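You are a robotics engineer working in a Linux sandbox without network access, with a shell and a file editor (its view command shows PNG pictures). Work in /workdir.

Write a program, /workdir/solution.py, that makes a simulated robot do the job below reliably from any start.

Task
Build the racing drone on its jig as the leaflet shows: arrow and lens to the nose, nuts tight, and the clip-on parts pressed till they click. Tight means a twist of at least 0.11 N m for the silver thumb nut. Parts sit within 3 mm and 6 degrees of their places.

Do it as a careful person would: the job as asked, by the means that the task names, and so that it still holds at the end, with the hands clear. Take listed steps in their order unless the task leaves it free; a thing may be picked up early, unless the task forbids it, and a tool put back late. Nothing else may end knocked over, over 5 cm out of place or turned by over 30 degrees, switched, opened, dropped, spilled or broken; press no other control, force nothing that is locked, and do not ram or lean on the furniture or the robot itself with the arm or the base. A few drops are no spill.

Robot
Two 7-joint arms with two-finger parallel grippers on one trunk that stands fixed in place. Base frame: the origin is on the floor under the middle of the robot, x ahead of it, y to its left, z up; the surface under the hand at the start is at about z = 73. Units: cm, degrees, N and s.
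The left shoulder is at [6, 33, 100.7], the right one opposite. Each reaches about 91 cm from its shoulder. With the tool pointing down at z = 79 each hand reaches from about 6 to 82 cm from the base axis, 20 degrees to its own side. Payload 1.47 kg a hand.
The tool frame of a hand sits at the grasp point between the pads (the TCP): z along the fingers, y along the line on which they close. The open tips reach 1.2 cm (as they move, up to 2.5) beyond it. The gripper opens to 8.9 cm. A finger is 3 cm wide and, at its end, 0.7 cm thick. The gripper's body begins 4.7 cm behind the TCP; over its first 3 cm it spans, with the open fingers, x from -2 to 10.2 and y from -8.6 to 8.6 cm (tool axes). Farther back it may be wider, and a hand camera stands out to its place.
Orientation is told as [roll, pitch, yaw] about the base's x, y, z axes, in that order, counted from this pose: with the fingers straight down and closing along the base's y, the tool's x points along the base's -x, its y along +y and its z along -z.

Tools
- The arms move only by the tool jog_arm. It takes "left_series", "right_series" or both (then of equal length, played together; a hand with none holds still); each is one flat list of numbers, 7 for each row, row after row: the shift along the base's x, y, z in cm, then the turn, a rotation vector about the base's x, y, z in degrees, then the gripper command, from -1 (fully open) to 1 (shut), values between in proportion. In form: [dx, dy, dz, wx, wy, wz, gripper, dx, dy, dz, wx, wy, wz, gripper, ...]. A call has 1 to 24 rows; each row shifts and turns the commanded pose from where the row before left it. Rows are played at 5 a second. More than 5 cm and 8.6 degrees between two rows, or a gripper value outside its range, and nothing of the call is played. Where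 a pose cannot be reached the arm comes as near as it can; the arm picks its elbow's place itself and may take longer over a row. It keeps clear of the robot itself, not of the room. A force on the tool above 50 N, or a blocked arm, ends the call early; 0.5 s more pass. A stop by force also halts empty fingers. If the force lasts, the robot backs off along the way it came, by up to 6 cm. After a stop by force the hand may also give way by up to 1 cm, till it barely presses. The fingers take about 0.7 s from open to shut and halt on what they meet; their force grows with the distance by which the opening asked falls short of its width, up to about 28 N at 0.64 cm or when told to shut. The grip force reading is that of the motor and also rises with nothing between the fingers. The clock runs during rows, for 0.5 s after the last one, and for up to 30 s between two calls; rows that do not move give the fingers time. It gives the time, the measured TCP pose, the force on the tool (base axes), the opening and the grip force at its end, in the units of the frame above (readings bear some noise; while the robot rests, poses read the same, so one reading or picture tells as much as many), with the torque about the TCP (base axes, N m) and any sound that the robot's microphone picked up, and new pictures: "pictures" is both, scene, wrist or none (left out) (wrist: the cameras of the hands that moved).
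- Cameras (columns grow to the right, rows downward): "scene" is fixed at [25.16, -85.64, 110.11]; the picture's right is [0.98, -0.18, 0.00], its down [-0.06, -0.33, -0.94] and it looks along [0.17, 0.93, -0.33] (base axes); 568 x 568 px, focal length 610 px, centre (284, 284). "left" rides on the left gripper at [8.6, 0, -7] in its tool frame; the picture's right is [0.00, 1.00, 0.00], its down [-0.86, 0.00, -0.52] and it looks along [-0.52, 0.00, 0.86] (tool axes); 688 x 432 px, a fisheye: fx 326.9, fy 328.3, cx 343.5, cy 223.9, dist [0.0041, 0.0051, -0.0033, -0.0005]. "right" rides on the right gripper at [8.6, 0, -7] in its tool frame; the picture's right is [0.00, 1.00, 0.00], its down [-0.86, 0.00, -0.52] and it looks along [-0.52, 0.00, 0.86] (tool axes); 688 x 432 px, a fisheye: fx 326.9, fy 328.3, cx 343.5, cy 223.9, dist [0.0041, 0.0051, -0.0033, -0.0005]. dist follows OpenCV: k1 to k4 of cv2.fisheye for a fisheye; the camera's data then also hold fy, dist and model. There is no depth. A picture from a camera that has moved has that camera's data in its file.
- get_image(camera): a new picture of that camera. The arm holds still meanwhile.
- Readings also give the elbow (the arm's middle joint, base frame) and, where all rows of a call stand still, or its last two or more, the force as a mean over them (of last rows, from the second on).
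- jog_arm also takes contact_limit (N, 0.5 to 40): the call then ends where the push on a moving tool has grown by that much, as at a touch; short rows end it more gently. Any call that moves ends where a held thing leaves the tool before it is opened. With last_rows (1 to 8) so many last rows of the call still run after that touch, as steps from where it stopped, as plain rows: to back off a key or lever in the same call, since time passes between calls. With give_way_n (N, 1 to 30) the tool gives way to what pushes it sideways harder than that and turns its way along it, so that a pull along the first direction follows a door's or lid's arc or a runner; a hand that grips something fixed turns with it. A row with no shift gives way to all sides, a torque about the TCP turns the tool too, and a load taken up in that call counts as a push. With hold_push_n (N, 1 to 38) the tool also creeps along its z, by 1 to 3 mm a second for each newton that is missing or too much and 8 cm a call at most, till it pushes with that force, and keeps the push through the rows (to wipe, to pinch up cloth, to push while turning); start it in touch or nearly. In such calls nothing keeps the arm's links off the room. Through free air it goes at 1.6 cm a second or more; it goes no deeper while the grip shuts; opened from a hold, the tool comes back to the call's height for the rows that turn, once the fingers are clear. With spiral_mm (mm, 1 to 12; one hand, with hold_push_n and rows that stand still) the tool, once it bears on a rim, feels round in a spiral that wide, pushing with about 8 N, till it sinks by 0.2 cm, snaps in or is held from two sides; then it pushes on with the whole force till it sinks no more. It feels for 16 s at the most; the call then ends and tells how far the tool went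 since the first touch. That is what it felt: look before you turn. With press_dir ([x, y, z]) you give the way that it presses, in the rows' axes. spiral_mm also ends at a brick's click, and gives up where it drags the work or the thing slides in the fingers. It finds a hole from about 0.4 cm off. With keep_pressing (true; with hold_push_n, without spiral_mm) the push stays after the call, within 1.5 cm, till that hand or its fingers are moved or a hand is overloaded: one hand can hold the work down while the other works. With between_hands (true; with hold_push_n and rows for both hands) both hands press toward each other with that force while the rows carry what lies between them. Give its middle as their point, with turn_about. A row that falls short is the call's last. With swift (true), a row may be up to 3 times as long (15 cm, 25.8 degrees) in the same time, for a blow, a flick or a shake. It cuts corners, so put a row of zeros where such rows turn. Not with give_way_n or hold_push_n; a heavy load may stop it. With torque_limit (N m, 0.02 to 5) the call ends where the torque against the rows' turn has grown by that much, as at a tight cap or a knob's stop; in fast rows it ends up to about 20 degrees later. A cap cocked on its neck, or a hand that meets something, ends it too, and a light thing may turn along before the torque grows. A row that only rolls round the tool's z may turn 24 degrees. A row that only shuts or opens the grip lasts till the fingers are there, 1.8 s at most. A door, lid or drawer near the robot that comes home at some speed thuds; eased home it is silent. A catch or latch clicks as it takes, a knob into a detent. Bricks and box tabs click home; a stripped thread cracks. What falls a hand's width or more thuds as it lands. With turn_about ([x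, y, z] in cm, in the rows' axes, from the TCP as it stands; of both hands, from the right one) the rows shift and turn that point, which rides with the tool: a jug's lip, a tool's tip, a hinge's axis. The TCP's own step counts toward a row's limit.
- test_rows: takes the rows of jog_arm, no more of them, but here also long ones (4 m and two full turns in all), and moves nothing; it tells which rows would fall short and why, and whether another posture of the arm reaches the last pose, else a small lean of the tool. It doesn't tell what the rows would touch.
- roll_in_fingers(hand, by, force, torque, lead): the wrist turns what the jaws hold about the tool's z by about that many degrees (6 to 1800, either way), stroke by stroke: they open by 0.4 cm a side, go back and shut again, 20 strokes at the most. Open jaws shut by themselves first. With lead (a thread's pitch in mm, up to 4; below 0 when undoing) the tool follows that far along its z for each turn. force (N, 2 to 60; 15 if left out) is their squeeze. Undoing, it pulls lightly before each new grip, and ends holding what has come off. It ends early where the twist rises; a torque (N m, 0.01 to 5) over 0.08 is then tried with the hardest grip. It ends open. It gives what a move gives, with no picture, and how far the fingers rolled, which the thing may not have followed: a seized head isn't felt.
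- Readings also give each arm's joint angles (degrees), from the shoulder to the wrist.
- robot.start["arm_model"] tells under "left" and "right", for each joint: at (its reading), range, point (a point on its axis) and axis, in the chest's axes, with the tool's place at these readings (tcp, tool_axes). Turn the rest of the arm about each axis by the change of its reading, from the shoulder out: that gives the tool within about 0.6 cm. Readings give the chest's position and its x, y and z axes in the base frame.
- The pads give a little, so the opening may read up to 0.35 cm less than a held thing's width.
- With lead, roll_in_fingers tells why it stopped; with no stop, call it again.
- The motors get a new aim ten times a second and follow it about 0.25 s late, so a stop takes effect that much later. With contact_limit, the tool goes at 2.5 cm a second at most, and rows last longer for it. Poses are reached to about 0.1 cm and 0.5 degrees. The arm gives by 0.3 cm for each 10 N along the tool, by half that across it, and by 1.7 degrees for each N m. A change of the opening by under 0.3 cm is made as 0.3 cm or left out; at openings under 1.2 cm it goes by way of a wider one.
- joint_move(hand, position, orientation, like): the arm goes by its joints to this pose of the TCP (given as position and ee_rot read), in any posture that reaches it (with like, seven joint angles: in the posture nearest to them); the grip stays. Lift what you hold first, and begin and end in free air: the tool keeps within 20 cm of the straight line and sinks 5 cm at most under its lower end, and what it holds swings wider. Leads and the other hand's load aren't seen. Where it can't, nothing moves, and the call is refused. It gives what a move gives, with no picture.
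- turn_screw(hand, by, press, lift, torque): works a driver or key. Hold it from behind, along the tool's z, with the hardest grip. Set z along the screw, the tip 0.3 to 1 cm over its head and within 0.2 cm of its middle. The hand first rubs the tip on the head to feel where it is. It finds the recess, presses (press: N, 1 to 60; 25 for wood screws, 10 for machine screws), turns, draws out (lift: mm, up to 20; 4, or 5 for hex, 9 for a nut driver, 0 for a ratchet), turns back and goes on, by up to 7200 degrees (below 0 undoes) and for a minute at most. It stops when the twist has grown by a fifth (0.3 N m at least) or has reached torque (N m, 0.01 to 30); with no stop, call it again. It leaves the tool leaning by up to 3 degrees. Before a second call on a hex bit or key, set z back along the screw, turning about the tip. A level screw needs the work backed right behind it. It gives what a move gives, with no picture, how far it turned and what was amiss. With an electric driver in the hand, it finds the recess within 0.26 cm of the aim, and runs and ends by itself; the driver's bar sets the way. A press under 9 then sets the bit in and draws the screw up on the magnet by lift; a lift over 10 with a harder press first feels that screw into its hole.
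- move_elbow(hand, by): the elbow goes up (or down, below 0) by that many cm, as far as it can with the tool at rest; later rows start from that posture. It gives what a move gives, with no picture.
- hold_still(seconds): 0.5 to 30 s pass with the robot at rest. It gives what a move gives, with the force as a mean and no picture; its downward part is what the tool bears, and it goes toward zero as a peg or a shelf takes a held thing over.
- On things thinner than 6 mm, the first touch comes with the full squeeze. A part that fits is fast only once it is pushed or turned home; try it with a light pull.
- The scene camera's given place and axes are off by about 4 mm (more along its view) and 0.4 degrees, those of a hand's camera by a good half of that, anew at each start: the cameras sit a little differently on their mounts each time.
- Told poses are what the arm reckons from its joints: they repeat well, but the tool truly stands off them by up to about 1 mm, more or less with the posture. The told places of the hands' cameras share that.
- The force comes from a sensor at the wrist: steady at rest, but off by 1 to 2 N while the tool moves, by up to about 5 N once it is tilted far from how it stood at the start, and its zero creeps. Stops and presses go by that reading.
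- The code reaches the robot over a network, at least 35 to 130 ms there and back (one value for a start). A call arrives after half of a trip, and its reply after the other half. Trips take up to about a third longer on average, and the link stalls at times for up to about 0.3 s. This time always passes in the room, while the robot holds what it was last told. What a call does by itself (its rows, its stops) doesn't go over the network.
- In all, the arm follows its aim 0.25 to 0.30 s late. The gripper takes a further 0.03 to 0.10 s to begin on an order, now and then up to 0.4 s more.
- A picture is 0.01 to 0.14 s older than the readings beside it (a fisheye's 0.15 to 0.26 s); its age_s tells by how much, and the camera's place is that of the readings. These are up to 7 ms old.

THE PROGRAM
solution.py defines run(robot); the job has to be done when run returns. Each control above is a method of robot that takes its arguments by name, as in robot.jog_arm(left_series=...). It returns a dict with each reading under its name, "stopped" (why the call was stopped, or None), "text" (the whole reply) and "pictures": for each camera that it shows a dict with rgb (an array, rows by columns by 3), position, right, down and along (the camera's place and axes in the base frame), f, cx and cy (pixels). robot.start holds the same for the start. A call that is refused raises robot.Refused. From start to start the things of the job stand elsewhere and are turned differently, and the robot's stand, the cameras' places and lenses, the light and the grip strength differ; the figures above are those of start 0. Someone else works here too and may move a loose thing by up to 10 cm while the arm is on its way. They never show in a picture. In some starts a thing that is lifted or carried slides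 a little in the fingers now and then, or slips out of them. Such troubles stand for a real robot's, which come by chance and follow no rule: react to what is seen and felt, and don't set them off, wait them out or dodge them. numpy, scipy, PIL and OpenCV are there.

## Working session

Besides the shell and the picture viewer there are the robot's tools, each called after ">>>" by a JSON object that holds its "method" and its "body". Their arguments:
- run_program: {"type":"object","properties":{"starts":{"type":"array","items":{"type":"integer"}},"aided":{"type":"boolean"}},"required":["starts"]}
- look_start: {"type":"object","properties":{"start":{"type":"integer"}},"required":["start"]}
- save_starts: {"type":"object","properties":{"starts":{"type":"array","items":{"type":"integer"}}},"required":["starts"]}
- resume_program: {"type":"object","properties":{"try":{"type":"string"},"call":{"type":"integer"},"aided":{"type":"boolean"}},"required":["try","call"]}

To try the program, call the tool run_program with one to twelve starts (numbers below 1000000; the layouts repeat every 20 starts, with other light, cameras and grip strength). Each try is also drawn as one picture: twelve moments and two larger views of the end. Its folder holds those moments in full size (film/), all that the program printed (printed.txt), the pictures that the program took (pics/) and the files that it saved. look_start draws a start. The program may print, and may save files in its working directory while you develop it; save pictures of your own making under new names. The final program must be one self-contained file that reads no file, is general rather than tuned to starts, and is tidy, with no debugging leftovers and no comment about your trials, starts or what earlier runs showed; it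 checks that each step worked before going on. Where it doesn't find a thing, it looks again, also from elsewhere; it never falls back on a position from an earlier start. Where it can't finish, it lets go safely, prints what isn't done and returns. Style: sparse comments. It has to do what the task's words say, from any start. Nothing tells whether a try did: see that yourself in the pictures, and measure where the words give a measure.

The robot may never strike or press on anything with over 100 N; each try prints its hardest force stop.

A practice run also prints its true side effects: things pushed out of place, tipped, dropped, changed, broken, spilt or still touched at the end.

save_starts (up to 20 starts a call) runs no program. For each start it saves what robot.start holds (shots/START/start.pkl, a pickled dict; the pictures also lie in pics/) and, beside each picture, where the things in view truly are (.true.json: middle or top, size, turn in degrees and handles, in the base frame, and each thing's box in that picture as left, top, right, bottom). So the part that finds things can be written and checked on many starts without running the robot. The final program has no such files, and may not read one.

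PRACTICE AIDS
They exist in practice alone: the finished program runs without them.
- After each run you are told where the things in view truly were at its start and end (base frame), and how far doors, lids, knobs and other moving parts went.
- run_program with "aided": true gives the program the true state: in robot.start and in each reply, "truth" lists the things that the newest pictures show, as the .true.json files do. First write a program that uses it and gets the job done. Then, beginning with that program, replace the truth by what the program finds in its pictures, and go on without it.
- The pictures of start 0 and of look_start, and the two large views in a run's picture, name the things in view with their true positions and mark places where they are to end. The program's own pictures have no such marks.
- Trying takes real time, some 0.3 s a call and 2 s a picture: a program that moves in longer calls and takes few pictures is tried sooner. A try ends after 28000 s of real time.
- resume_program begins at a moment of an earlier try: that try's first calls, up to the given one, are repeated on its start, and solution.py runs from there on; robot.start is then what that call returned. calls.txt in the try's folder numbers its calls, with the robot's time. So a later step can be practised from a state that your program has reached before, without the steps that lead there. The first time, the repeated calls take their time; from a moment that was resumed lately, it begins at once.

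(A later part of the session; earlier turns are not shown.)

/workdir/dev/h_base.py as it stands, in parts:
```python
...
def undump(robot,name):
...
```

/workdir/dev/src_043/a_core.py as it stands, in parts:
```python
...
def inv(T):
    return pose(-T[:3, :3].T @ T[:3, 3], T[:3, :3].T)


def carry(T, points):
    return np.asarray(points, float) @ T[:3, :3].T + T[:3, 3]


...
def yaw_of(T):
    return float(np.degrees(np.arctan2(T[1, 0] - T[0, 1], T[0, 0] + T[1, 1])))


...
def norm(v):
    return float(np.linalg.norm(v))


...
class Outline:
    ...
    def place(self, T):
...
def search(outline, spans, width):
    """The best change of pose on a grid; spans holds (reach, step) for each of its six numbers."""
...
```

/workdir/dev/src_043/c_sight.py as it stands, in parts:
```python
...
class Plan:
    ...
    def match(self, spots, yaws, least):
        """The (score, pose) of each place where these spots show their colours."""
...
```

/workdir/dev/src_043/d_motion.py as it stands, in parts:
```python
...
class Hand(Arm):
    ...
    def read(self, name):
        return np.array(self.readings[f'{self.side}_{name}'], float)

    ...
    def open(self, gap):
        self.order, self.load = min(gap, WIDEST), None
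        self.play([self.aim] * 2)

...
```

```bash
cd /workdir && cat src/c_sight.py src/d_motion.py
```

```text
# ---------------------------------------------------------------- finding things

CHROMA = np.array([[2, -1, -1], [0, 3 ** 0.5, -3 ** 0.5]], np.float32).T / 6 ** 0.5
TABLE_TINT = np.array([0.094, 0.092], np.float32)
HUES = {'red': (5, 15), 'orange': (35, 8), 'yellow': (53, 7), 'golden': (48, 18), 'green': (125, 40),
        'blue': (-138, 26), 'purple': (-80, 22)}


def ramp(x, low, high):
    return np.clip((x - low) / (high - low), 0, 1)


def blurred(image, sigma):
    return cv2.GaussianBlur(image, (0, 0), sigma)


def unhidden(view):
    """The pixels that show neither the hand nor the lens's rim."""
    mask = np.zeros(view.rgb.shape[:2], np.uint8)
    cv2.circle(mask, tuple(int(c) for c in view.centre), 315, 1, -1)
    mask[395:] = 0
    for _, _, corners in fingers(view.gap).solids:
        hull = cv2.convexHull(np.int32(view.pixels(carry(view.tcp, corners))))
        cv2.fillConvexPoly(mask, hull, 0)
    return cv2.erode(mask, np.ones((15, 15), np.uint8)).astype(np.float32)


def colour_maps(view, level):
    """For each named colour, how much each pixel looks like it, judged against the table around it."""
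    seen = unhidden(view)
    image = np.dstack([view.logs.mean(-1), view.logs @ CHROMA])
    small = cv2.resize(image, None, fx=0.25, fy=0.25, interpolation=cv2.INTER_AREA)
    uv = np.dstack(np.meshgrid(np.arange(small.shape[1]), np.arange(small.shape[0]))) * 4 + 1.5
    rays = view.rays(uv)
    ground = view.eye + rays * ((level - view.eye[2]) / np.minimum(rays[..., 2:], -0.01))
    usable = (sample(seen, uv) > 0.9) & (np.abs(ground[..., :2] - [55, 5]) < [35, 62]).all(-1)
    usable = usable if usable.sum() > 300 else sample(seen, uv) > 0.9
    values = small[usable]
    values = values[values[:, 0] > np.percentile(values[:, 0], 85) - 0.5]
    votes = values[::len(values) // 300 + 1]
    alike = (np.abs(votes[:, None, 1:] - votes[:, 1:]).max(-1) < 0.025).sum(1)
    common = votes[alike > 0.2 * alike.max()]
    warmth = common[:, 1:] @ TABLE_TINT
    table = np.median(common[warmth > np.percentile(warmth, 85) - 0.002], 0)
    local = np.broadcast_to(table, small.shape)
    for tolerance in ([0.45, 0.028, 0.028], [0.15, 0.025, 0.025]):
        weight = (usable & (np.abs(small - local) < tolerance).all(-1)).astype(np.float32)
        local = (blurred(small * weight[..., None], 12) + 0.01 * table) / (blurred(weight, 12) + 0.01)[..., None]
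    image = image - cv2.resize(local, image.shape[1::-1])
    light, tint = image[..., 0], image[..., 1:] + TABLE_TINT
    strength, hue = np.linalg.norm(tint, axis=-1), np.degrees(np.arctan2(tint[..., 1], tint[..., 0]))
    maps = {name: ramp(strength, 0.17, 0.3) * ramp(np.abs(wrap(hue - mid)), width + 10, width)
            for name, (mid, width) in HUES.items()}
    smooth = blurred(image[..., 1:], 1.0)
    plain = ramp(np.linalg.norm(smooth, axis=-1), 0.11, 0.06)
    maps.update(dark=ramp(light, -0.5, -0.85) * ramp(strength, 0.45, 0.25), light=ramp(light, -0.5, -0.1),
                plain=plain * ramp(light, -0.9, -0.6), bare=plain * ramp(np.abs(light), 0.3, 0.18),
                pale=ramp(smooth @ TABLE_TINT / (TABLE_TINT @ TABLE_TINT), -0.15, -0.55) * ramp(light, -0.8, -0.5)
                * ramp(strength, 0.3, 0.2), level=light, seen=seen)
    return {name: np.float16(m * seen) for name, m in maps.items()}


class Plan:
    """The colours of one or more views, laid out on the table's plane or on planes above it."""

    def __init__(self, views, level, middle, reach, cell):
        for view in views:
            view.maps = view.maps or colour_maps(view, level)
        self.views, self.level, self.cell = views, level, cell
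        steps = np.arange(-int(reach / cell), int(reach / cell) + 1) * cell
        self.xy = np.stack(np.meshgrid(steps, steps, indexing='ij'), -1) + middle[:2]
        self.sources, self.layers = {}, {}

    def source(self, z):
        if z not in self.sources:
            points = np.dstack([self.xy, np.full(self.xy.shape[:2], self.level + z)])
            uvs = [view.pixels(points).astype(np.float32) for view in self.views]
            weights = np.ones((1, 1, 1), np.float32)
            if len(uvs) > 1:
                weights = np.float32([sample(np.float32(view.maps['seen']), uv)
                                      * unit(view.eye - points)[..., 2] ** 12 for view, uv in zip(self.views, uvs)])
                weights /= weights.sum(0) + 1e-4
            self.sources[z] = list(zip(self.views, uvs, weights))
        return self.sources[z]

    def layer(self, colour, z=0.0):
        if (colour, z) not in self.layers:
            if colour[0] == '-':
                out = self.layer('seen', z) - self.layer(colour[1:], z)
            elif colour == 'odd':
                out = np.maximum(self.layer('-plain', z), self.layer('pale', z))
            elif colour == 'clear':
                out = np.maximum(self.layer('-odd'), self.layer('-odd', z))
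            elif colour in ('pit', 'crease'):
                width, low, high = (0.9, 0.1, 0.45) if colour == 'pit' else (3.0, 0.05, 0.3)
                light = self.layer('level', z)
                depth = ndimage.grey_closing(light, int(width / self.cell) | 1) - light
                out = ramp(ndimage.maximum_filter(depth, int(0.2 / self.cell) | 1), low, high)
            else:
                out = sum(w * cv2.remap(np.float32(view.maps[colour]), uv, None, cv2.INTER_LINEAR)
                          for view, uv, w in self.source(z))
            self.layers[colour, z] = out
        return self.layers[colour, z]

    def match(self, spots, yaws, least):
        """The (score, pose) of each place where these spots show their colours."""
        pad = int(max(np.linalg.norm(points[:, :2], axis=1).max() for _, points in spots) / self.cell) + 2
        n = len(self.xy) - 2 * pad
        best, angles = np.zeros((2, n, n), np.float32)
        for yaw in yaws:
            score = np.ones((n, n), np.float32)
            for colour, points in spots:
                total = np.zeros((n, n), np.float32)
                cells = np.rint(carry(pose(turn=yaw), points)[:, :2] / self.cell).astype(int) + pad
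                for (i, j), z in zip(cells, points[:, 2]):
                    total += self.layer(colour, z)[i:i + n, j:j + n]
                score *= total / len(points)
            angles[score > best] = yaw
            best = np.maximum(best, score)
        xy, found = self.xy[pad:-pad, pad:-pad], []
        best += 0.02 * blurred(best, 1.5)
        while best.max() > least and len(found) < 15:
            cell = np.unravel_index(best.argmax(), best.shape)
            found.append((float(best[cell]), pose([*xy[cell], self.level], float(angles[cell]))))
            best[np.linalg.norm(xy - xy[cell], axis=-1) < 1.6] = 0
        return found

    def find(self, kind, least=0.2, yaws=None):
        return [Thing(kind, T @ kind.lies, score)
                for score, T in self.match(kind.spots, yaws or np.arange(0.0, kind.period, 7.5), least)]


class Thing:
    """A part at a pose. home is where a held one was taken from: itself as it lay, and the hand's pose."""

    def __init__(self, kind, T, score=1.0):
        self.kind, self.T, self.score = kind, T, score
        self.view = self.home = None

    @property
    def cloud(self):
        return carry(self.T, self.kind.shape.cloud)

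    @property
    def lying(self):
        return self.T @ inv(self.kind.lies)

    @property
    def middle(self):
        return self.cloud.mean(0)

    @property
    def place(self):
        return self.lying[:3, 3]


def lettering(view, T):
    """1 if the top of a battery at this pose shows its lettering, -1 if it is blank, 0 if the view can't tell."""
    if unit(view.eye - carry(T, 3 * Z)) @ T[:3, 2] < 0.35:
        return 0
    points = dots(np.arange(-3, 3, 0.1), [-0.4, -0.25, 0.25, 0.4, -0.95, -0.8, 0.8, 0.95], 3)
    light = sample(view.logs, view.pixels(carry(T, points))).mean(-1).reshape(-1, 2, 4)
    lines, margins = np.abs(light[3:] - light[:-3]).mean((0, 2))
    return np.sign(lines - margins - 0.02)


def sightings(views, level, kinds):
    """Each thing that the views suggest, the likeliest first."""
    found = []
    for view in views:
        height = view.eye[2] - level
        plan = Plan([view], level, view.eye, height, 0.2)
        for thing in (thing for kind in kinds for thing in plan.find(kind)):
            thing.score *= 1 - 0.25 * norm(thing.place[:2] - view.eye[:2]) / height
            thing.view = view
            found.append(thing)
    return sorted(found, key=lambda thing: -thing.score)


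class Table:
    """Where the table is bare, and where the leaflet stands, from views of all of it."""

    def __init__(self, views, level, jig):
        self.level = level
        self.update(views)
        labels, _ = ndimage.label(ndimage.binary_opening(self.bare, iterations=3))
        top = labels == 1 + np.argmax(np.bincount(labels.ravel(), minlength=2)[1:])
        self.rim = cv2.convexHull(np.float32(self.xy[top]))[:, 0]
        self.leaflet = self.find_leaflet(Plan(views, level, carry(jig, [-22, 0, 0]), 45, 0.25), jig)

    def update(self, views):
        plan = Plan(views, self.level, np.array([58.0, 4.0]), 76, 0.4)
        self.xy, self.cell, self.bare = plan.xy, plan.cell, plan.layer('plain') > 0.5

    def vacate(self, thing):
        self.bare |= ndimage.binary_dilation(self.footprint([thing]), iterations=4)

    def space(self, things):
        """How far each cell is from the table's rim and from all that lies on it."""
        free = self.bare & self.within(self.xy, 1.0) & ~self.footprint(things)
        return ndimage.distance_transform_edt(free) * self.cell

    def find_leaflet(self, plan, jig):
        """The leaflet as a wedge that leans back from the shadow along its foot; None if that isn't seen."""
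        along = np.arange(-20.5, 21, 1.0)
        spots = [('crease', dots([0], along, 0)), ('plain', dots([1.5, 2.5], along[::2], 0)),
                 ('-crease', dots([0], [-23.5, -22.5, 22.5, 23.5], 0)), ('-bare', dots([-3, -5, -7], along[::2], 0))]
        found = [T for _, T in plan.match(spots, yaw_of(jig) + np.arange(-30, 30.1, 1.0), 0.05)
                 if carry(inv(jig), T[:3, 3])[0] < -13]
        wedge = [[0.3, -1], [0.3, 0], [-13.5, 29], [-45, 29], [-45, -1]]
        return Shape().block(wedge, -22.5, 22.5, found[0] @ pose(turn=rot(X * 90))) if found else None

    def within(self, xy, margin):
        sides = unit(np.roll(self.rim, -1, 0) - self.rim)
        inward = np.c_[-sides[:, 1], sides[:, 0]]
        return (xy @ inward.T - (self.rim * inward).sum(1) > margin).all(-1)

    def cells(self, points):
        return np.clip(np.rint((points[..., :2] - self.xy[0, 0]) / self.cell), 0, len(self.xy) - 1).astype(np.int32)

    def footprint(self, things):
        mask = np.zeros(self.bare.shape, np.uint8)
        for thing in things:
            for _, _, corners in thing.kind.shape.solids:
                cv2.fillConvexPoly(mask, cv2.convexHull(self.cells(carry(thing.T, corners))[:, ::-1].copy()), 1)
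        return mask > 0

    def sort_out(self, found, wanted, taken):
        """Picks the wanted number of each kind, none of them on top of another."""
        things, mask = [], self.footprint(taken)
        for thing in found:
            if sum(t.kind.name == thing.kind.name for t in things) >= wanted[thing.kind.name]:
                continue
            core = carry(thing.lying, thing.kind.spots[0][1])
            if (self.within(thing.place[:2], 0.5) and self.leaflet.clearance(thing.place[None])[0] > 0.5
                    and mask[tuple(self.cells(core).T)].mean() < 0.2):
                things.append(thing)
                mask |= ndimage.binary_dilation(self.footprint([thing]), iterations=2)
        return things


# ---------------------------------------------------------------- the robot

class Trouble(Exception):
    """A step didn't go as planned; the caller looks again and tries anew."""


def split_turn(T):
    """The tool's yaw, and the rotation vector by which it leans."""
    axis = np.cross(-Z, T[:3, 2])
    lean = unit(axis) * np.degrees(np.arctan2(norm(axis), -T[2, 2]))
    return yaw_of(rot(-lean) @ T[:3, :3] @ DOWN), lean


class Arm:
    """An arm's kinematics."""

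    def __init__(self, start, side):
        model = start['arm_model'][side]
        chest = frame_of(start['chest position'], start['chest axes'])
        self.at, self.limits = np.array(model['at'], float), np.array(model['range'], float)
        self.points, self.axes = carry(chest, model['point']), unit(np.array(model['axis']) @ chest[:3, :3].T)
        self.tcp = chest @ frame_of(model['tcp'], model['tool_axes'])
        self.shoulder = self.points[0]
        self.bases = np.array([carry(chest, start['arm_model'][s]['point'][0])[:2] for s in ('left', 'right')])

    def forward(self, joints):
        R, t = np.eye(3), np.zeros(3)
        points, axes = np.zeros((2, 7, 3))
        for i, turn in enumerate(rot(self.axes * (joints - self.at)[:, None])):
            points[i], axes[i] = R @ self.points[i] + t, R @ self.axes[i]
            R, t = R @ turn, t + R @ (self.points[i] - turn @ self.points[i])
        return pose(t, R) @ self.tcp, points, axes

    def bearing(self, T):
        return float(np.degrees(np.arctan2(*(T[:3, 3] - self.shoulder)[1::-1])))

    def distance(self, T):
        return norm((T[:3, 3] - self.shoulder)[:2])

    def twist(self, T):
        """How far the camera's side of the hand is turned away from straight outward."""
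        return wrap(split_turn(T)[0] - 180 - self.bearing(T))

    def posture(self, T):
        """The joint angles, with the elbow straight above, that reach the pose; None if there are none."""
        joints = np.array([self.bearing(T) * np.sign(self.axes[0, 2]), 20, 0, 100, 0, 60,
                           -self.twist(T) * np.sign(self.axes[6] @ self.tcp[:3, 2])])
        free = [0, 1, 3, 4, 5, 6]
        for _ in range(30):
            now, points, axes = self.forward(joints)
            miss = np.r_[T[:3, 3] - now[:3, 3], 20 * np.radians(rotvec(T[:3, :3] @ now[:3, :3].T))]
            if np.abs(miss).max() < 0.03:
                inside = (joints > self.limits[:, 0] + 6) & (joints < self.limits[:, 1] - 6)
                return joints if inside.all() else None
            J = np.vstack([np.cross(axes, now[:3, 3] - points).T, 20 * axes.T])[:, free]
            step = np.degrees(J.T @ np.linalg.solve(J @ J.T + 0.5 * np.eye(6), miss))
            joints[free] += step * min(1, 25 / np.abs(step).max())
        return None

    def reaches(self, T):
        wrist = carry(T, [[0, 0, 0], [0, 0, -27]])[:, None, :2]
        return (np.linalg.norm(wrist - self.bases, axis=-1).min() > 16 and abs(self.twist(T)) < 163
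                and self.distance(T) < 88 and self.posture(shifted(T, heading(self.bearing(T)) * 1.5)) is not None)

    def path(self, start, goal):
        """Poses from start to goal, one for each row; the wrist turns the way that its range allows."""
        (yaw, lean), (end_yaw, end_lean) = split_turn(start), split_turn(goal)
        turn = wrap(end_yaw - yaw)
        if abs(turn) > 20:
            turn = self.twist(goal) - self.twist(start) + wrap(self.bearing(goal) - self.bearing(start))
        shift = goal[:3, 3] - start[:3, 3]
        count = int(max(norm(shift) / 3.5, (abs(turn) + norm(end_lean - lean)) / 7.5)) + 1
        nearest = min(25, self.distance(start), self.distance(goal))
        poses = []
        for s in np.arange(1, count + 1) / count:
            T = pose(start[:3, 3] + s * shift, rot(lean + s * (end_lean - lean)) @ tool(yaw + s * turn))
            poses.append(shifted(T, heading(self.bearing(T)) * max(nearest - self.distance(T), 0)))
        return poses


class Hand(Arm):
    """An arm with its gripper and camera. aim is the commanded pose; load is the held part, in the tool's frame."""

    def __init__(self, robot, readings, side):
        super().__init__(robot.start, side)
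        self.robot, self.readings, self.side = robot, readings, side
        self.aim, self.order = self.T, self.gap
        self.load, self.width, self.clicks = None, 0.0, 0
        picture = robot.start['pictures'][side]
        self.mount = inv(self.T) @ frame_of(picture['position'], [picture[k] for k in ('right', 'down', 'along')])

    def read(self, name):
        return np.array(self.readings[f'{self.side}_{name}'], float)

    @property
    def T(self):
        turn = Rotation.from_euler('xyz', self.read('ee_rot'), degrees=True).as_matrix()
        return pose(self.read('position'), turn @ DOWN)

    @property
    def gap(self):
        return float(self.read('finger_gap'))

    def bulk(self, gap=None):
        """Points that bound the hand and its load, in the tool's frame."""
        parts = [fingers(self.gap if gap is None else gap).corners, BODY.cloud]
        return np.vstack(parts + ([carry(self.load.T, self.load.kind.shape.corners)] if self.load else []))

    def call(self, name, **arguments):
        try:
            reply = getattr(self.robot, name)(**arguments)
        except self.robot.Refused as refusal:
            raise Trouble(f'{name} was refused: {refusal}') from refusal
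        self.readings.update(reply)
        self.clicks += any(sound in str(reply.get('heard')) for sound in ('snap', 'click'))
        return reply

    def series(self, poses):
        way = [self.aim] + poses
        grip = np.clip(1 - 2 * self.order / WIDEST, -1, 1)
        rows = [np.r_[b[:3, 3] - a[:3, 3], rotvec(b[:3, :3] @ a[:3, :3].T), grip] for a, b in zip(way, way[1:])]
        return {self.side + '_series': np.ravel(rows).tolist()}

    def can_follow(self, poses):
        fewer = poses[::-1][::len(poses) // 24 + 1][::-1]
        try:
            return 'fall short' not in self.robot.test_rows(**self.series(fewer))['text']
        except self.robot.Refused:
            return True

    def play(self, poses, **options):
        """Plays one row for each pose; tells whether they ran to their end."""
        rows = []
        for a, b in zip([self.aim] + poses, poses):
            step = offset(a, b)
            count = int(max(norm(step[:3]) / 4.8, norm(step[3:]) / 8.4)) + 1
            rows += [nudged(a, step * k / count) for k in range(1, count)] + [b]
        for first in range(0, len(rows), 24):
            part = rows[first:first + 24]
            stopped = self.call('jog_arm', **self.series(part), **options)['stopped']
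            self.aim = part[-1]
            if stopped or 'hold_push_n' in options:
                self.aim = shifted(self.aim, Z * (self.T[2, 3] - self.aim[2, 3]))
            miss = offset(self.aim, self.T)
            short = norm(miss[:3]) > 0.5 or norm(miss[3:]) > 3
            if short:
                self.aim = self.T
            if self.load and (self.gap < 0.7 * self.width or 'left the tool' in (stopped or '')):
                name, self.load = self.load.kind.name, None
                raise Trouble(f'the {name} slipped out of the fingers')
            if stopped or short:
                return False
        return True

    def follow(self, poses, rest=1, **options):
        return self.play(poses + poses[-1:] * rest, **options)

    def go(self, goal, **options):
        return self.follow(self.path(self.aim, goal), **options)

    def settle(self, goal, point=np.zeros(3), within=0.07):
        """Goes to the goal, and corrects by halves until this point of the tool's frame is close."""
        for _ in range(4):
            if not self.go(goal, rest=2, contact_limit=8):
                return False
            miss = carry(goal, point) - carry(self.T, point)
            if norm(miss * [1, 1, 0.4]) < within and norm(offset(self.T, goal)[3:]) < 0.7:
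                return True
            self.aim = nudged(self.aim, offset(self.aim, self.T) * (0.8 if norm(miss) > 0.2 else 0.5))
        return self.go(goal)

    def lower(self, depth, marks, limit):
        """Goes straight down until it touches, slowly near the marked depths; tells whether it touched."""
        poses, done = [], 0.0
        while done < depth:
            done = min(done + (0.13 if any(-0.6 < done - mark < 0.3 for mark in marks) else 0.45), depth)
            poses.append(shifted(self.aim, -Z * done))
        return not self.play(poses, contact_limit=limit)

    def press(self, force):
        """Presses down; aiming a little inward offsets the way the arm gives, so that the push is straight."""
        way = unit(-Z - 0.25 * heading(self.bearing(self.aim)))
        self.play([self.aim] * 12, hold_push_n=force, press_dir=way.tolist())

    def feel_in(self):
        self.play([self.aim] * 12, hold_push_n=10, press_dir=[0, 0, -1], spiral_mm=3)
        self.aim = self.T

    def jump(self, goal):
        """Goes by the joints, which also brings the elbow back to its best place."""
        joints = self.posture(goal)
        angles = Rotation.from_matrix(goal[:3, :3] @ DOWN).as_euler('xyz', degrees=True)
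        try:
            reply = self.call('joint_move', hand=self.side, position=goal[:3, 3].tolist(), orientation=angles.tolist(),
                              **({} if joints is None else {'like': joints.tolist()}))
        except Trouble:
            return False
        self.aim = self.T if reply['stopped'] else goal
        return not reply['stopped']

    def open(self, gap):
        self.order, self.load = min(gap, WIDEST), None
        self.play([self.aim] * 2)

    def grasp(self, width, slack=0.25):
        """Shuts on a part of this width; tells whether there is one. Wide open tips sink as they close, so they stop
        short without it."""
        for order in ([width - slack - 0.3] if width > 3 else []) + [0.0]:
            self.order = order
            self.play([self.aim] * 2)
            if abs(self.gap - width) > slack:
                return False
        return True

    def look(self):
        picture = self.robot.get_image(camera=self.side)['pictures'][self.side]
        return View(picture, self)
```

```bash
cd /workdir && cat dev/o2.py && ls runs | tail -12 && cat dev/h_base.py dev/h_e2.py | head -120
```

```text
import sys,os,glob,types
exec(''.join(open(f).read() for f in sorted(glob.glob('/workdir/src/*.py'))))
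os.chdir('/tmp'); exec(open('/workdir/dev/h_base.py').read()); os.chdir('/workdir')
from PIL import Image
def view_of(p):
    return View(p,types.SimpleNamespace(T=pose(p['tcp'],p['R']),gap=p['gap'],mount=p['mount']))
def load(run,n): return undump(None,f'/workdir/runs/{run}/s{n}.pkl'),pickle.load(open(f'/workdir/runs/{run}/pics.pkl','rb'))
def sheet(ims,cols=2):
    ims=list(ims)
    while len(ims)%cols: ims.append(ims[0]*0)
    Image.fromarray(np.uint8(np.vstack([np.hstack(ims[i:i+cols]) for i in range(0,len(ims),cols)]))).save('/workdir/view/a.png')
042_start86
042_start97
043_start104
043_start105
043_start107
043_start108
043_start109
043_start110
043_start111
043_start112
043_start113
043_start115
import pickle, time, io, sys, traceback
np.set_printoptions(precision=2,suppress=True,linewidth=190)
PICS=[]; TAG=['']; CALLS=[0]
LOG=open('log.txt','w')
def say(*a):
    s=' '.join(str(x) for x in a); LOG.write('# '+s+'\n'); LOG.flush()
def look(self):
    p=self.robot.get_image(camera=self.side)['pictures'][self.side]; CALLS[0]+=1
    p=dict(p,tcp=self.T[:3,3],R=self.T[:3,:3],gap=self.gap,hand=self.side,tag=TAG[0],mount=self.mount.copy(),q=self.read('joint angles'),call=CALLS[0],load=self.load and (self.load.kind.name,self.load.T.copy())); PICS.append(p)
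    v=View(p,self); v.index=len(PICS)-1; LOG.write('%d pic %d\n'%(CALLS[0],v.index))
    return v
Hand.look=look; Hand.force=property(lambda s:s.read("force"))
_call=Hand.call
def call(self,name,**k):
    try: r=_call(self,name,**k); CALLS[0]+=1
    except Trouble as e:
        say('REFUSED',name,str(e)[:300]); raise
    LOG.write('%d %s %s %s -> %s %s F%s M%s gap %.2f %s\n'%(CALLS[0],self.side,name,{a:(b if 'series' not in a else len(b)//7) for a,b in k.items() if a not in('like','orientation','position','hand')},self.T[:3,3],self.read('ee_rot'),self.force,self.read('moment'),self.gap,(r.get('stopped') or '')[:200].replace('; the commanded pose now lies on the row\'s line, as far along as the tool got','').replace('the force on the tool changed by as much as was asked','TOUCH')))
    t=[l for l in r['text'].split('\n') if l and not l.startswith(('left_','right_','chest','clock','stopped in')) and 'joints allow' not in l]
    if name=='roll_in_fingers' or 'heard' in r['text']: t.append(str({k:v for k,v in r.items() if not k.startswith(('left','right','chest','text','pic'))}))
    if t: LOG.write('    '+' | '.join(t)[:600]+'\n')
    LOG.flush()
    return r
Hand.call=call
def note(self,what,*a):
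    if what=='refine': LOG.write('  refine %s %.2f sup %.2f %s %.1f\n'%(key(a[0].kind),a[0].score,a[1],a[0].place,yaw_of(a[0].lying)))
    elif what=='spot': say('spot',key(a[0].kind),'score %.2f sup %.2f'%(a[0].score,a[1]),a[0].place,'%.1f'%yaw_of(a[0].lying),*(['%s:%.2f/%.2f'%(key(o[1].kind).split('#')[-1],o[0],o[1].score) for o in a[2][1:]] if a[0].kind.name in self.upset else []))
    elif what=='touch': say('touch %.2f'%a[1],a[2])
    elif what=='grip': say('grip gap %.2f'%a[0].gap,offset(a[2],a[1]))
    else: say(what,*['sup %.2f'%x.support if isinstance(x,Fit) else x for x in a])
Bench.note=note
def key(k): return k.name+('' if k not in GRIPS or rests(k.name)[0] is k else '#%d'%rests(k.name,True).index(k))
def kinds():
    ks=[v for v in globals().values() if isinstance(v,Kind)]+list(ARMS.values())+list(PROPELLERS.values())
    return {key(k):k for k in ks+list(GRIPS)}
def dump(b,name):
    th=lambda t:(key(t.kind),t.T,t.score)
    d=dict(upset=b.upset,calls=CALLS[0],readings={k:v for k,v in b.readings.items() if k!='pictures'},level=b.level,jig=b.jig.T,active=b.active and b.active.side,
      loose=[th(t) for t in b.loose],built=[th(t) for t in b.built],fixed=[th(t) for t in b.fixed],parts=[b.built.index(s.part) if s.part else None for s in b.steps],
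      table={k:(v.solids if k=='leaflet' else v) for k,v in vars(b.table).items()},
      hands=[{k:(v and th(v) if k=='load' else v) for k,v in vars(h).items() if k not in('robot','readings','reply')} for h in b.hands])
    pickle.dump(d,open(name,'wb')); say('STATE',name,'call',CALLS[0])
def undump(robot,name):
    d=pickle.load(open(name,'rb')); K=kinds(); th=lambda t:Thing(K[t[0]],t[1],t[2])
    b=object.__new__(BENCH); b.readings=d['readings']; b.level=d['level']; b.jig=Thing(JIG,d['jig']); b.hands=[]; CALLS[0]=d['calls']
    if robot: b.readings.update({k:v for k,v in robot.start.items() if k!='pictures'})
    for hd in d['hands']:
        h=Hand.__new__(Hand); vars(h).update(hd); h.robot=robot; h.readings=b.readings; h.load=hd['load'] and th(hd['load']); b.hands.append(h)
    b.active=next((h for h in b.hands if h.side==d['active']),None)
    if robot:
        for h in b.hands: h.aim=h.T; h.order=h.gap
        b.active=max(b.hands,key=lambda h:norm(h.T[:3,3]-b.park(h)[:3,3]))
    b.loose,b.built,b.fixed=[[th(t) for t in d[k]] for k in('loose','built','fixed')]
    b.steps=leaflet_steps(); b.tried=[]; b.upset=d.get('upset',set())
    for s,i in zip(b.steps,d['parts']): s.part=None if i is None else b.built[i]; s.done=i is not None
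    b.table=Table.__new__(Table); vars(b.table).update(d['table']); L=Shape(); L.solids=d['table']['leaflet']; b.table.leaflet=L
    return b
BENCH=Bench
RESUME=None; UPTO=19
_B=Bench; _start=Bench.start; _complete=Bench.complete; _run=run
def start(self):
    if not RESUME: _start(self); dump(self,'s0.pkl')
def complete(self,step):
    i=self.steps.index(step)
    if step.part or i>=UPTO: return
    _complete(self,step); dump(self,'s%d.pkl'%(i+1))
Bench.start=start; Bench.complete=complete
def run(robot):
    global Bench
    t0=time.time()
    if RESUME: Bench=lambda robot:undump(robot,RESUME)
    try: _run(robot)
    except Exception: print(traceback.format_exc()[-500:]); say('CRASH',traceback.format_exc())
    finally:
        import resource; say('RSS',resource.getrusage(resource.RUSAGE_SELF).ru_maxrss//1024,'cpu %.0f'%time.process_time()); pickle.dump(PICS,open('pics.pkl','wb'))
```

```bash
cd /workdir && cat src/e_plan.py
```

```text
# ---------------------------------------------------------------- grips

LEANS = (0, 10, -10, 20, -20, 32, -32)
QUARTERS = (0, 90, 180, 270)


class Grip:
    """A hold on a lying part, with the finger tips at this point. A direct one takes the part straight to its place
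    or, if it has fallen over, into a better way to lie; the others only serve to fetch it.
    release is the hand's pose where it lets go of a fallen part, in the frame of the part as it will then lie."""

    def __init__(self, width, tips, yaw, pitch, direct):
        self.width, self.pitch, self.direct, self.release, self.cost = width, pitch, direct, None, abs(pitch) / 5
        self.T = pose(tips, tool(yaw, pitch)) @ pose((0, 0, -tip_reach(width)))


def grips(width, x, z, yaws, steepest, low=None, pitches=LEANS):
    """Grips with the tips at (x, 0, z), direct up to the steepest lean. Leaning tips keep their lower corner at z or,
    on a round part, reach as far down its side as low allows."""
    out = []
    for yaw, pitch in product(yaws, pitches):
        edge = np.sign(pitch) * tool(yaw, pitch)[:, 0]
        corner, inset = z, 1.5
        if low is not None and pitch:
            corner = max(low, z - 1.5 * edge[2])
            inset = max((z - corner) / edge[2], 0.7)
        tips = [x, 0, corner + inset * edge[2]] + (1.5 - inset) * edge
        out.append(Grip(width, tips, yaw, pitch, abs(pitch) <= steepest))
    return out


def righting_grips(kind, centre, width):
    """Grips on a fallen part that close along the axis about which it has to be turned.
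    The turn may stop short by a few degrees, which the part then falls by itself."""
    out, tips, lying = [], fingers(width).corners, [Thing(kind, kind.lies)]
    for yaw, pitch in product((0, 180), LEANS + (44, 56)):
        options = []
        for depth, aside in product((0.8, 0.5, 0.3, 0), (0, -0.15, 0.4, -0.4, 0.9, -0.9)):
            place = carry(kind.lies, centre) + tool(yaw, pitch) @ [aside, 0, depth]
            T = Grip(width, place, yaw, pitch, False).T
            if carry(T, tips)[:, 2].min() < 0.03 or hand_clearance(T, width + 0.6, lying)[0] < 0.05:
                continue
            for short in np.sign(T[1, 1]) * np.array([0, 12, 22]):
                release = inv(kind.lies) @ T @ pose(turn=rot(Y * short))
                part, tip, body = (carry(kind.better.lies @ release, points)[:, 2].min()
                                   for points in (carry(inv(T), kind.lying_shape.corners), tips, BODY.corners))
                grip = Grip(width, place, yaw, pitch, part < tip + 1.2 and body > min(part, tip) + 1.1)
                grip.release = release
                grip.cost += 12 * max(part - tip, 0) + abs(short) / 4 + 10 * (0.8 - depth) ** 2 + abs(aside)
                options.append(grip)
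        out += sorted(options, key=lambda grip: (not grip.direct, grip.cost))[:1]
    return out


def flipping_grips(kind, width, near, far, sides, slope):
    """Grips on a flat part that lies upside down, with the finger tips about the near end, for each of its sides.
    The hand can't turn it right over, but leans it on its far end, from where it falls the right way up."""
    out = []
    leaning = pose((far, 0, 0), rot(-Y * slope)) @ pose((-far, 0, 0))
    for side, (x, yaw, pitch) in product(range(sides), ((-1.3, 0, 56), (0, 0, 0), (0, 180, 0))):
        grip, = grips(width, x, 0.06, [yaw], 56 if pitch else -1, pitches=[pitch])
        T = near @ grip.T
        grip.T, grip.release = pose(turn=360 * side / sides) @ T, leaning @ inv(kind.lies) @ T
        out.append(grip)
    return out


def hand_clearance(T, gap, things):
    """How far the fingers, and how far the hand's body, stay from the things."""
    out = []
    for part in (fingers(gap), BODY):
        least = 9.0
        for thing in things:
            between, shape = inv(T) @ thing.T, thing.kind.shape
            if norm(between[:3, 3]) < thing.kind.radius + (14 if part is not BODY else 24):
                least = min(least, part.clearance(carry(between, shape.cloud)).min(),
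                            shape.clearance(carry(inv(between), part.corners)).min())
        out.append(least)
    return out


def plain_grips():
    """The grips on each kind of part as it is laid out."""
    table = {
        CLAMP: grips(5.49, 0, 0.03, QUARTERS, 0), CLAMP_ON_BLOCK: grips(5.49, 0, 0.85, QUARTERS, 0),
        SPEED: grips(4.09, 0, 0.06, QUARTERS, 0), FLIGHT: grips(4.09, 0, 0.06, QUARTERS, 0),
        POD: grips(2.6, 0, 1.0, (0, 180), 10), DECK: grips(5.49, 0, 2.0, (0, 180), 0),
        NUT: grips(1.77, 0, 0.6, range(0, 360, 30), 0, 0.08),
        BATTERY: grips(2.9, 0, 1.5, (0, 180), 10) + grips(7.38, 0, 1.5, (90, 270), -1),
        LYING_ANTENNA: grips(1.8, -2.0, 0.55, (0, 180), -1) + grips(1.45, 0.9, 0.2, [0], 56, pitches=(44, 50, 56))}
    for grip in table[LYING_ANTENNA]:
        grip.release = inv(LYING_ANTENNA.lies) @ grip.T
    for arm in ARMS.values():
        table[arm] = (grips(1.47, 3.5, 0.08, [0], 20) + grips(1.47, 3.5, 0.08, [180], -1)
                      + grips(2.7, MOTOR, 1.0, (45, 90, 135, 225, 270, 315), -1, 0.55))
    for propeller in PROPELLERS.values():
        table[propeller] = grips(1.36, 0, 0.82, range(0, 360, 30), 20, 0.78)
    return table


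def fallen_grips():
    """The other ways in which parts may come to lie, with the grips that right them."""
    # The sides that a part may fall on, each righted by way of the one before it, and where and how wide it is held.
    falls = [*((arm, [side], (MOTOR, 0, 1.46), 2.7, colour) for colour, arm in ARMS.items() for side in (Y, -Y)),
             (NUT, [X - Z, X, Z], (0, 0, 0.82), 1.77, 'odd'),
             *((POD, [side], (0.5, 0, 1.4), 2.95, 'orange') for side in (Y, -Y)),
             *((POD, sides, (0, 0, 1.3), 2.6, 'orange') for sides in ([X - Z], [-X, Z])),
             (DECK, [Y], (0, 0, 2.93), 8.3, 'dark'), (DECK, [X, Z], (-POST, 0, 2.93), 6.78, 'dark'),
             (BATTERY, [X], (0, 0, 1.5), 2.9, 'yellow')]
    table = {}
    for kind, sides, centre, width, colour in falls:
        for side in sides:
            kind = fallen_kind(kind, side, centre, colour)
            table[kind] = righting_grips(kind, centre, width)
            if kind.better in ARMS.values():
                bar = carry(kind.lies, (3.7, 0, 0.36)) * [1, 1, 0.3]
                table[kind] += [Grip(0.72, bar, yaw, 0, False) for yaw in (90, 270)]
    kind = rolled_kind(BATTERY, (0, 0, 1.5))
    table[kind] = righting_grips(kind, (0, 0, 1.5), 7.38) + grips(3.0, 0, 1.5, (90, 270), -1)
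    for grip in table[kind]:
        # Only then does the camera see a flank, which tells the way to roll it.
        grip.direct &= grip.pitch < 0
    for colour, sweep in (('red', -8.5), ('blue', 8.5)):
        spots = [(tone, points + 0.5 * Z) for tone, points in PROPELLERS[colour].spots]
        kind = upturned_kind(PROPELLERS[colour], 120, spots)
        table[kind] = flipping_grips(kind, 1.5, pose((5, 0, 0), sweep), -3.2, 3, 66)
    for board, colour in ((SPEED, 'green'), (FLIGHT, 'purple')):
        chips = dots([-1, 0, 1], [-0.5, 0.5], 0.5)
        spots = [(colour, dots([-0.6, 0, 0.6], [-1.5, 1.5], 0.5)), ('dark', chips), ('-' + colour, chips)]
        kind = upturned_kind(board, 180, spots + board.spots[-1:])
        table[kind] = flipping_grips(kind, 4.09, pose((1.56, 0, 0)), -2.05, 4, 71)
    return table


AS_LAID_OUT = plain_grips()
GRIPS = {**AS_LAID_OUT, ANTENNA: grips(1.8, 0, 0.85, QUARTERS, 10), **fallen_grips()}
MOTOR_GRIPS = grips(2.7, MOTOR, 1.3, (0, 180), 0, pitches=[0])


def rests(name, upset=False):
    """The ways in which this part may lie; there are more once it has been upset."""
    return [kind for kind in (GRIPS if upset else AS_LAID_OUT) if kind.name == name]


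# ---------------------------------------------------------------- the leaflet

class Step:
    """One part's place, told in the frame of the jig or of the part that an earlier step, the host, put in.
    Above that place the part meets posts, pins or a rim at the entries, and a clip or thread at stop.
    part is the thing once it is there, and hold the hand that put it in, with its pose."""

    def __init__(self, kind, place, yaw, entries, stop=0.0, clips=False, host=None):
        self.kind, self.stop, self.clips, self.host = kind, stop, clips, host
        self.part, self.hold, self.done, self.regrips, self.roomy = None, None, False, 0, {}
        self.entries = [z - place[2] for z in entries]
        period = 30 if kind is NUT or kind in PROPELLERS.values() else kind.period
        self.goals = [pose(place, yaw + float(angle)) for angle in range(0, 360, period)]


def leaflet_steps():
    colours, both = ('blue', 'red') * 2, (POST_TIP, PIN_TIP)
    stack, rim = PLATE_TOP + 0.9, PLATE_TOP + SOCKET_DEPTH
    arms = [Step(ARMS[colours[k]], (a * POST, b * POST, PLATE_TOP + 0.03), 45 + 90 * k, both)
            for k, (a, b) in enumerate(CORNERS)]
    deck = Step(DECK, (0, 0, stack), 0, [POST_TIP, POST_TIP - 2.8])
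    return arms + [
        Step(CLAMP, (0, 0, stack - 0.3), 0, both),
        Step(SPEED, (0, 0, stack), 0, [PIN_TIP]),
        Step(FLIGHT, (0, 0, stack + 0.8), 0, [PIN_TIP]),
        Step(ANTENNA, (TAIL_SOCKET, 0, PLATE_TOP + 0.03), 0, [rim], 0.17, True),
        Step(POD, (NOSE_SOCKET, 0, PLATE_TOP + 0.03), 0, [rim], 0.15, True),
        deck,
        *(Step(NUT, (a * POST, b * POST, stack + 3.05), 0, [POST_TIP], 0.6) for a, b in CORNERS),
        Step(BATTERY, (0, 0, 3.1), 0, [3.5], 0.16, True, deck),
        *(Step(PROPELLERS[colour], (MOTOR, 0, 2.29), 0, [SHAFT_TIP], 0.22, True, arm)
          for colour, arm in zip(colours, arms))]
```

```bash
cd /workdir && cat > /tmp/r.py <<'E'
exec(open('/workdir/dev/o2.py').read())
for r in sorted(glob.glob('/workdir/runs/04[23]_*')):
    try: b=undump(None,r+'/s0.pkl')
    except Exception as e: print(r,e); continue
    rim=b.table.rim; J=inv(b.jig.T)
    rj=carry(J,np.c_[rim,np.full(len(rim),b.level)])
    pj=np.array([carry(J,t.place) for t in b.loose])
    pw=np.array([t.place for t in b.loose])
    print(r[-12:],'jig',b.jig.place.round(0),round(yaw_of(b.jig.T)),'rim',rim.min(0).round(0),rim.max(0).round(0),'rimJ',rj.min(0)[:2].round(0),rj.max(0)[:2].round(0),'partsJ',pj.min(0)[:2].round(0),pj.max(0)[:2].round(0),'W',pw.min(0)[:2].round(0),pw.max(0)[:2].round(0))
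E
python /tmp/r.py
```

```text
/042_start78 jig [58. 13. 73.] -180 rim [ 35. -52.] [93. 78.] rimJ [-35. -64.] [24. 65.] partsJ [-27. -42.] [20. 46.] W [ 39. -33.] [85. 55.]
/042_start79 jig [48.  3. 73.] -180 rim [ 25. -62.] [83. 68.] rimJ [-35. -65.] [23. 65.] partsJ [-19. -46.] [19. 45.] W [ 29. -42.] [68. 49.]
/042_start80 jig [48. 13. 73.] -180 rim [ 26. -52.] [83. 78.] rimJ [-35. -65.] [23. 65.] partsJ [-25. -47.] [16. 47.] W [ 32. -34.] [74. 60.]
/042_start81 jig [53.  8. 73.] 180 rim [ 30. -57.] [88. 73.] rimJ [-35. -65.] [23. 65.] partsJ [-24. -39.] [20. 39.] W [ 33. -31.] [78. 47.]
/042_start82 jig [44.  3. 73.] 180 rim [ 20. -62.] [78. 68.] rimJ [-34. -65.] [23. 65.] partsJ [-18. -48.] [19. 51.] W [ 25. -48.] [61. 51.]
/042_start83 jig [43. -2. 73.] -180 rim [ 20. -67.] [78. 63.] rimJ [-34. -65.] [23. 65.] partsJ [-23. -43.] [18. 50.] W [ 25. -52.] [66. 41.]
/042_start86 jig [44.  8. 73.] -180 rim [ 20. -56.] [78. 74.] rimJ [-34. -66.] [23. 64.] partsJ [-24. -34.] [18. 42.] W [ 25. -34.] [68. 42.]
/042_start97 jig [49. 13. 73.] 180 rim [ 25. -52.] [83. 78.] rimJ [-35. -65.] [23. 65.] partsJ [-19. -43.] [20. 50.] W [ 29. -37.] [68. 56.]
043_start104 jig [48. 13. 73.] -180 rim [ 25. -52.] [84. 78.] rimJ [-36. -65.] [23. 65.] partsJ [-20. -39.] [20. 48.] W [ 29. -35.] [68. 52.]
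043_start105 jig [48.  8. 73.] -180 rim [ 26. -57.] [83. 73.] rimJ [-35. -65.] [23. 65.] partsJ [-18. -43.] [20. 52.] W [ 29. -44.] [66. 51.]
043_start107 jig [48.  8. 73.] 180 rim [ 26. -57.] [83. 72.] rimJ [-34. -64.] [23. 65.] partsJ [-18. -48.] [19. 42.] W [ 29. -34.] [66. 56.]
043_start108 jig [43.  8. 73.] -180 rim [ 21. -57.] [78. 73.] rimJ [-35. -65.] [23. 65.] partsJ [-22. -39.] [20. 45.] W [ 24. -37.] [66. 47.]
043_start109 jig [63.  8. 73.] 180 rim [ 40. -58.] [98. 73.] rimJ [-35. -65.] [23. 66.] partsJ [-17. -42.] [20. 41.] W [ 43. -33.] [81. 50.]
043_start110 jig [48. -2. 73.] 180 rim [ 26. -67.] [83. 63.] rimJ [-35. -65.] [23. 65.] partsJ [-23. -39.] [20. 44.] W [ 29. -46.] [71. 37.]
043_start111 jig [43. -2. 73.] 180 rim [ 20. -67.] [78. 63.] rimJ [-35. -65.] [23. 65.] partsJ [-16. -40.] [19. 45.] W [ 24. -47.] [60. 38.]
043_start112 jig [43.  3. 73.] 180 rim [ 20. -62.] [78. 68.] rimJ [-34. -65.] [23. 65.] partsJ [-21. -51.] [19. 48.] W [ 25. -45.] [65. 54.]
043_start113 jig [49. 13. 73.] 180 rim [ 25. -52.] [82. 78.] rimJ [-34. -65.] [23. 65.] partsJ [-26. -42.] [20. 42.] W [ 28. -29.] [75. 55.]
043_start115 jig [64.  8. 73.] -180 rim [ 40. -57.] [99. 73.] rimJ [-35. -65.] [23. 65.] partsJ [-22. -47.] [20. 41.] W [ 44. -33.] [86. 55.]
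```

```bash
cd /workdir && cat > /tmp/t.py <<'E'
import re,glob,numpy as np,collections
out=collections.defaultdict(list)
for f in sorted(glob.glob('/workdir/runs/0[34]*_*/log.txt')):
    if int(f.split('/')[-2][:3])<32: continue
    prev={}
    L=open(f).read().split('\n')
    for i,l in enumerate(L):
        m=re.match(r'\d+ (left|right) (\w+) (\{.*\}) -> \[(.*?)\] \[(.*?)\] F\[(.*?)\]',l)
        if not m: continue
        F=np.array(m[6].split(),float)
        if 'TOUCH' in l and m[1] in prev:
            lim=re.search(r"contact_limit': (\d+)",l)[1]
            nxt=next((x for x in L[i+1:i+4] if x.startswith('#')),'')
            out[lim,nxt.split()[1] if nxt else ''].append((round(float(np.linalg.norm(F-prev[m[1]])),1),f.split('/')[-2],l.split()[0],nxt[:40]))
        prev[m[1]]=F
for k,v in sorted(out.items()):
    d=np.array([x[0] for x in v]); print(k,len(v),np.percentile(d,[0,2,10,50,90,100]).round(1),[x[:3] for x in sorted(v)[:4] if x[0]<2])
E
python /tmp/t.py
```

```text
('3', '') 88 [0.1 0.1 0.2 0.4 0.7 1.7] [(0.1, '035_start71', '44'), (0.1, '035_start74', '44'), (0.1, '035_start77', '44'), (0.1, '036_start66', '44')]
('3', 'TROUBLE') 3 [0.6 0.6 0.6 0.6 0.8 0.8] [(0.6, '043_start115', '387'), (0.6, '043_start115', '413'), (0.8, '043_start115', '439')]
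('3', 'touch') 695 [0.  0.1 0.2 0.5 0.9 1.9] [(0.0, '035_start70', '201'), (0.1, '032_start60', '284'), (0.1, '032_start61', '119'), (0.1, '032_start62', '198')]
('4', '') 106 [0.1 0.2 0.3 0.7 1.2 1.7] [(0.1, '035_start75', '474'), (0.2, '032_start64', '235'), (0.2, '032_start69', '299'), (0.2, '035_start70', '206')]
('5', 'lowered') 768 [0.  0.1 0.3 0.7 1.5 4.1] [(0.0, '035_start70', '255'), (0.1, '032_start64', '351'), (0.1, '032_start68', '359'), (0.1, '035_start70', '71')]
('5', 'straightened') 6 [0.8 0.9 1.2 2.1 2.8 3. ] [(0.8, '035_start76', '466'), (1.7, '035_start75', '528')]
('8', '') 6 [ 0.8  0.8  0.8  4.6  9.3 10.3] [(0.8, '032_start65', '381'), (0.9, '043_start108', '273'), (1.5, '043_start110', '238')]
('8', 'pressed') 1 [9.5 9.5 9.5 9.5 9.5 9.5] []
```

```bash
cd /workdir && grep -n -A16 "^383 " runs/043_start115/log.txt | cut -c1-220 | head -24; grep -A3 "^41[23] \|^43[89] \|^46[3-6] " runs/043_start115/log.txt | cut -c1-200 | head -30
```

```text
611:383 right joint_move {} -> [ 21.93 -60.   108.97] [ -0.3   0.3 179.9] F[-0.3 -0.5 -1.4] M[ 0.09 -0.01  0.  ] gap 8.89 
612-384 left joint_move {} -> [70.9  21.22 88.23] [   0.1   -0.2 -176. ] F[-1.5 -0.2  0.4] M[ 0.05 -0.23  0.01] gap 8.89 
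613-385 pic 85
614-# spot battery score 0.78 sup 0.75 [70.89 21.01 73.02] 3.8
615-386 left jog_arm {'left_series': 5, 'contact_limit': 8} -> [70.87 20.96 79.63] [   0.1   -0.1 -176. ] F[-1.4  0.   0.5] M[ 0.02 -0.22  0.01] gap 3.89 
616-387 left jog_arm {'left_series': 6, 'contact_limit': 3} -> [70.89 21.01 78.54] [   0.1   -0.1 -176. ] F[-1.6  0.   1.1] M[ 0.02 -0.21  0.  ] gap 3.89 stopped in row 5 (left hand): TOUCH
617-# TROUBLE the fingers met something
618-388 left jog_arm {'left_series': 2} -> [70.91 21.   78.55] [   0.1   -0.1 -176. ] F[-1.5 -0.1  0.6] M[ 0.03 -0.23  0.01] gap 3.89 
619-389 left jog_arm {'left_series': 5} -> [70.89 21.02 85.93] [   0.1   -0.1 -176. ] F[-1.5 -0.1  0.4] M[ 0.04 -0.22  0.01] gap 3.89 
620-390 left jog_arm {'left_series': 2} -> [70.9  21.02 85.94] [   0.1   -0.1 -176. ] F[-1.6  0.   0.4] M[ 0.02 -0.24  0.  ] gap 8.89 
621-391 left jog_arm {'left_series': 2} -> [70.9  20.98 88.24] [   0.1   -0.1 -176. ] F[-1.  -0.1  0.3] M[ 0.03 -0.16  0.  ] gap 8.89 
622-392 left joint_move {} -> [ 46.08  43.98 106.05] [  -0.1   14.9 -180. ] F[-1.4 -0.3  0.4] M[ 0.06 -0.19  0.02] gap 8.89 
623-393 pic 86
624-394 left joint_move {} -> [ 69.99  44.02 106.15] [  -0.1   15.  -180. ] F[-1.3 -0.3  0.3] M[ 0.07 -0.19  0.02] gap 8.89 
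625-395 pic 87
626-396 left joint_move {} -> [ 70.01  20.04 106.  ] [  -0.2   14.9 -179.9] F[-1.6 -0.1  0.3] M[ 0.02 -0.22  0.  ] gap 8.89 
627-397 pic 88
412 left jog_arm {'left_series': 5, 'contact_limit': 8} -> [70.88 21.03 79.69] [  -0.1    0.  -175.9] F[-1.7 -0.2  0.7] M[ 0.05 -0.26  0.01] gap 3.85 
413 left jog_arm {'left_series': 6, 'contact_limit': 3} -> [70.82 21.04 76.99] [   0.     0.  -175.9] F[-1.5 -0.1  1.3] M[ 0.02 -0.23  0.02] gap 3.85 stopped in row 6 (left hand): TOUCH
# TROUBLE the fingers met something
414 left jog_arm {'left_series': 2} -> [70.82 21.04 76.99] [   0.     0.  -175.9] F[-1.7 -0.2  1.3] M[ 0.02 -0.24  0.01] gap 3.85 
415 left jog_arm {'left_series': 5} -> [70.91 21.04 85.98] [  -0.1    0.1 -175.9] F[-1.6  0.   0.4] M[ 0.03 -0.24  0.01] gap 3.85 
--
438 left jog_arm {'left_series': 5, 'contact_limit': 8} -> [70.53 20.91 79.88] [   0.1    9.9 -175.8] F[-1.4  0.   0.4] M[ 0.02 -0.2   0.01] gap 3.89 
439 left jog_arm {'left_series': 6, 'contact_limit': 3} -> [70.55 20.89 78.52] [   0.2    9.9 -175.8] F[-1.4  0.4  1.1] M[-0.02 -0.19  0.01] gap 3.89 stopped in row 5 (left hand): TOUCH
# TROUBLE the fingers met something
440 left jog_arm {'left_series': 2} -> [70.55 20.89 78.53] [   0.2    9.9 -175.8] F[-1.2  0.1  0.7] M[ 0.   -0.2   0.02] gap 3.89 
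441 left jog_arm {'left_series': 5} -> [70.5  20.95 86.18] [   0.1    9.9 -175.8] F[-1.4  0.   0.5] M[ 0.02 -0.2   0.01] gap 3.89 
--
463 pic 112
# spot battery score 0.83 sup 1.06 [70.9  21.04 73.02] 3.2 battery:1.06/0.83 1:0.41/0.56 2:0.81/0.79
464 left jog_arm {'left_series': 5, 'contact_limit': 8} -> [70.49 21.   79.95] [   0.    10.  -176.9] F[-1.5  0.1  0.2] M[ 0.   -0.22  0.02] gap 3.89 
465 left jog_arm {'left_series': 6, 'contact_limit': 3} -> [70.47 20.99 77.16] [   0.    10.  -176.9] F[-1.6  0.3 -0.1] M[-0.02 -0.25  0.01] gap 3.89 
466 left jog_arm {'left_series': 2} -> [70.49 20.99 77.19] [   0.    10.  -176.9] F[-1.5  0.3  0. ] M[-0.01 -0.22  0.01] gap 3.89 
467 left jog_arm {'left_series': 2} -> [70.49 20.98 77.2 ] [   0.1   10.  -176.9] F[-1.5  0.3  0.2] M[-0.04 -0.26  0.01] gap 2.88 
# grip gap 2.88 [-0.02  0.02  0.01  0.    0.    0.05]
468 pic 113
```

>>> {"method": "save_starts", "body": {"starts": [115]}}

```text
shots/115: start.pkl, pics/000_scene.true.json, pics/000_right.true.json, pics/000_left.true.json
```

```bash
cd /workdir && grep -h -i -A12 '"battery\|battery pack' shots/115/pics/*scene.true.json | head -30; ls shots/115 shots/115/pics; grep -n -i "battery" src/b_parts.py; grep -A14 "^468 " runs/043_start115/log.txt | cut -c1-200
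```

```text
shots/115:
pics
start.pkl

shots/115/pics:
000_left.json
000_left.png
000_left.true.json
000_right.json
000_right.png
000_right.true.json
000_scene.json
000_scene.png
000_scene.true.json
109:def battery_shape():
240:BATTERY = Kind('battery', battery_shape(), 180, [
468 pic 113
# load sup 0.70 [-0.    0.03 -0.05  0.03 -0.15 -0.08] sup 0.41 [-0.12  0.   -0.01  0.03  0.05 -0.17]
469 left jog_arm {'left_series': 13} -> [63.18  8.05 85.26] [  0.   10.1 179.8] F[-1.5  0.1 -1.1] M[ 0.   -0.22  0.01] gap 2.88 
470 pic 114
# load sup 0.78 [ 0.03 -0.01 -0.03  0.05  0.02  0.14] sup 0.84 [ 0.04 -0.01 -0.07  0.13  0.14  0.13]
# jig sup 0.89 [-0.01 -0.    0.03  0.04 -0.    0.05]
# host sup 0.64 [-0.   -0.01  0.    0.02  0.02 -0.03]
471 left jog_arm {'left_series': 3, 'contact_limit': 8} -> [63.12  8.07 83.71] [  0.   10.1 179.8] F[-1.5  0.2 -1.1] M[-0.01 -0.22  0.01] gap 2.88 
# aligned [ 0.01  0.    0.88  0.16  0.06 -0.3 ]
472 left jog_arm {'left_series': 9, 'contact_limit': 5} -> [63.14  8.08 83.  ] [   0.    10.1 -179.8] F[-1.2  0.1 -0.1] M[ 0.02 -0.2   0.01] gap 2.88 stopped in row 8 (left hand): TOUCH
# lowered [0.03 0.01 0.17 0.16 0.06 0.1 ] [-1.2  0.1 -0.1]
473 left jog_arm {'left_series': 12, 'hold_push_n': 15, 'press_dir': [-0.22228780681508398, 0.09701371219054791, -0.9701425001443906]} -> [63.1   8.09 82.96] [   0.2   10.9 -179.8] F[-3.1  1.8 14.4] M
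# pressed 15 0 [ 0.05  0.01  0.14 -0.04 -0.74  0.07] [-3.1  1.8 14.4]
474 left jog_arm {'left_series': 12, 'hold_push_n': 24, 'press_dir': [-0.22228780681508398, 0.09701371219054791, -0.9701425001443906]} -> [63.11  8.1  82.84] [   0.3   11.1 -179.7] F[-6.7  3.3 25. ] M
    heard: snap | {'stopped': None, 'clock': 1493.2, 'heard': 'snap'}
```

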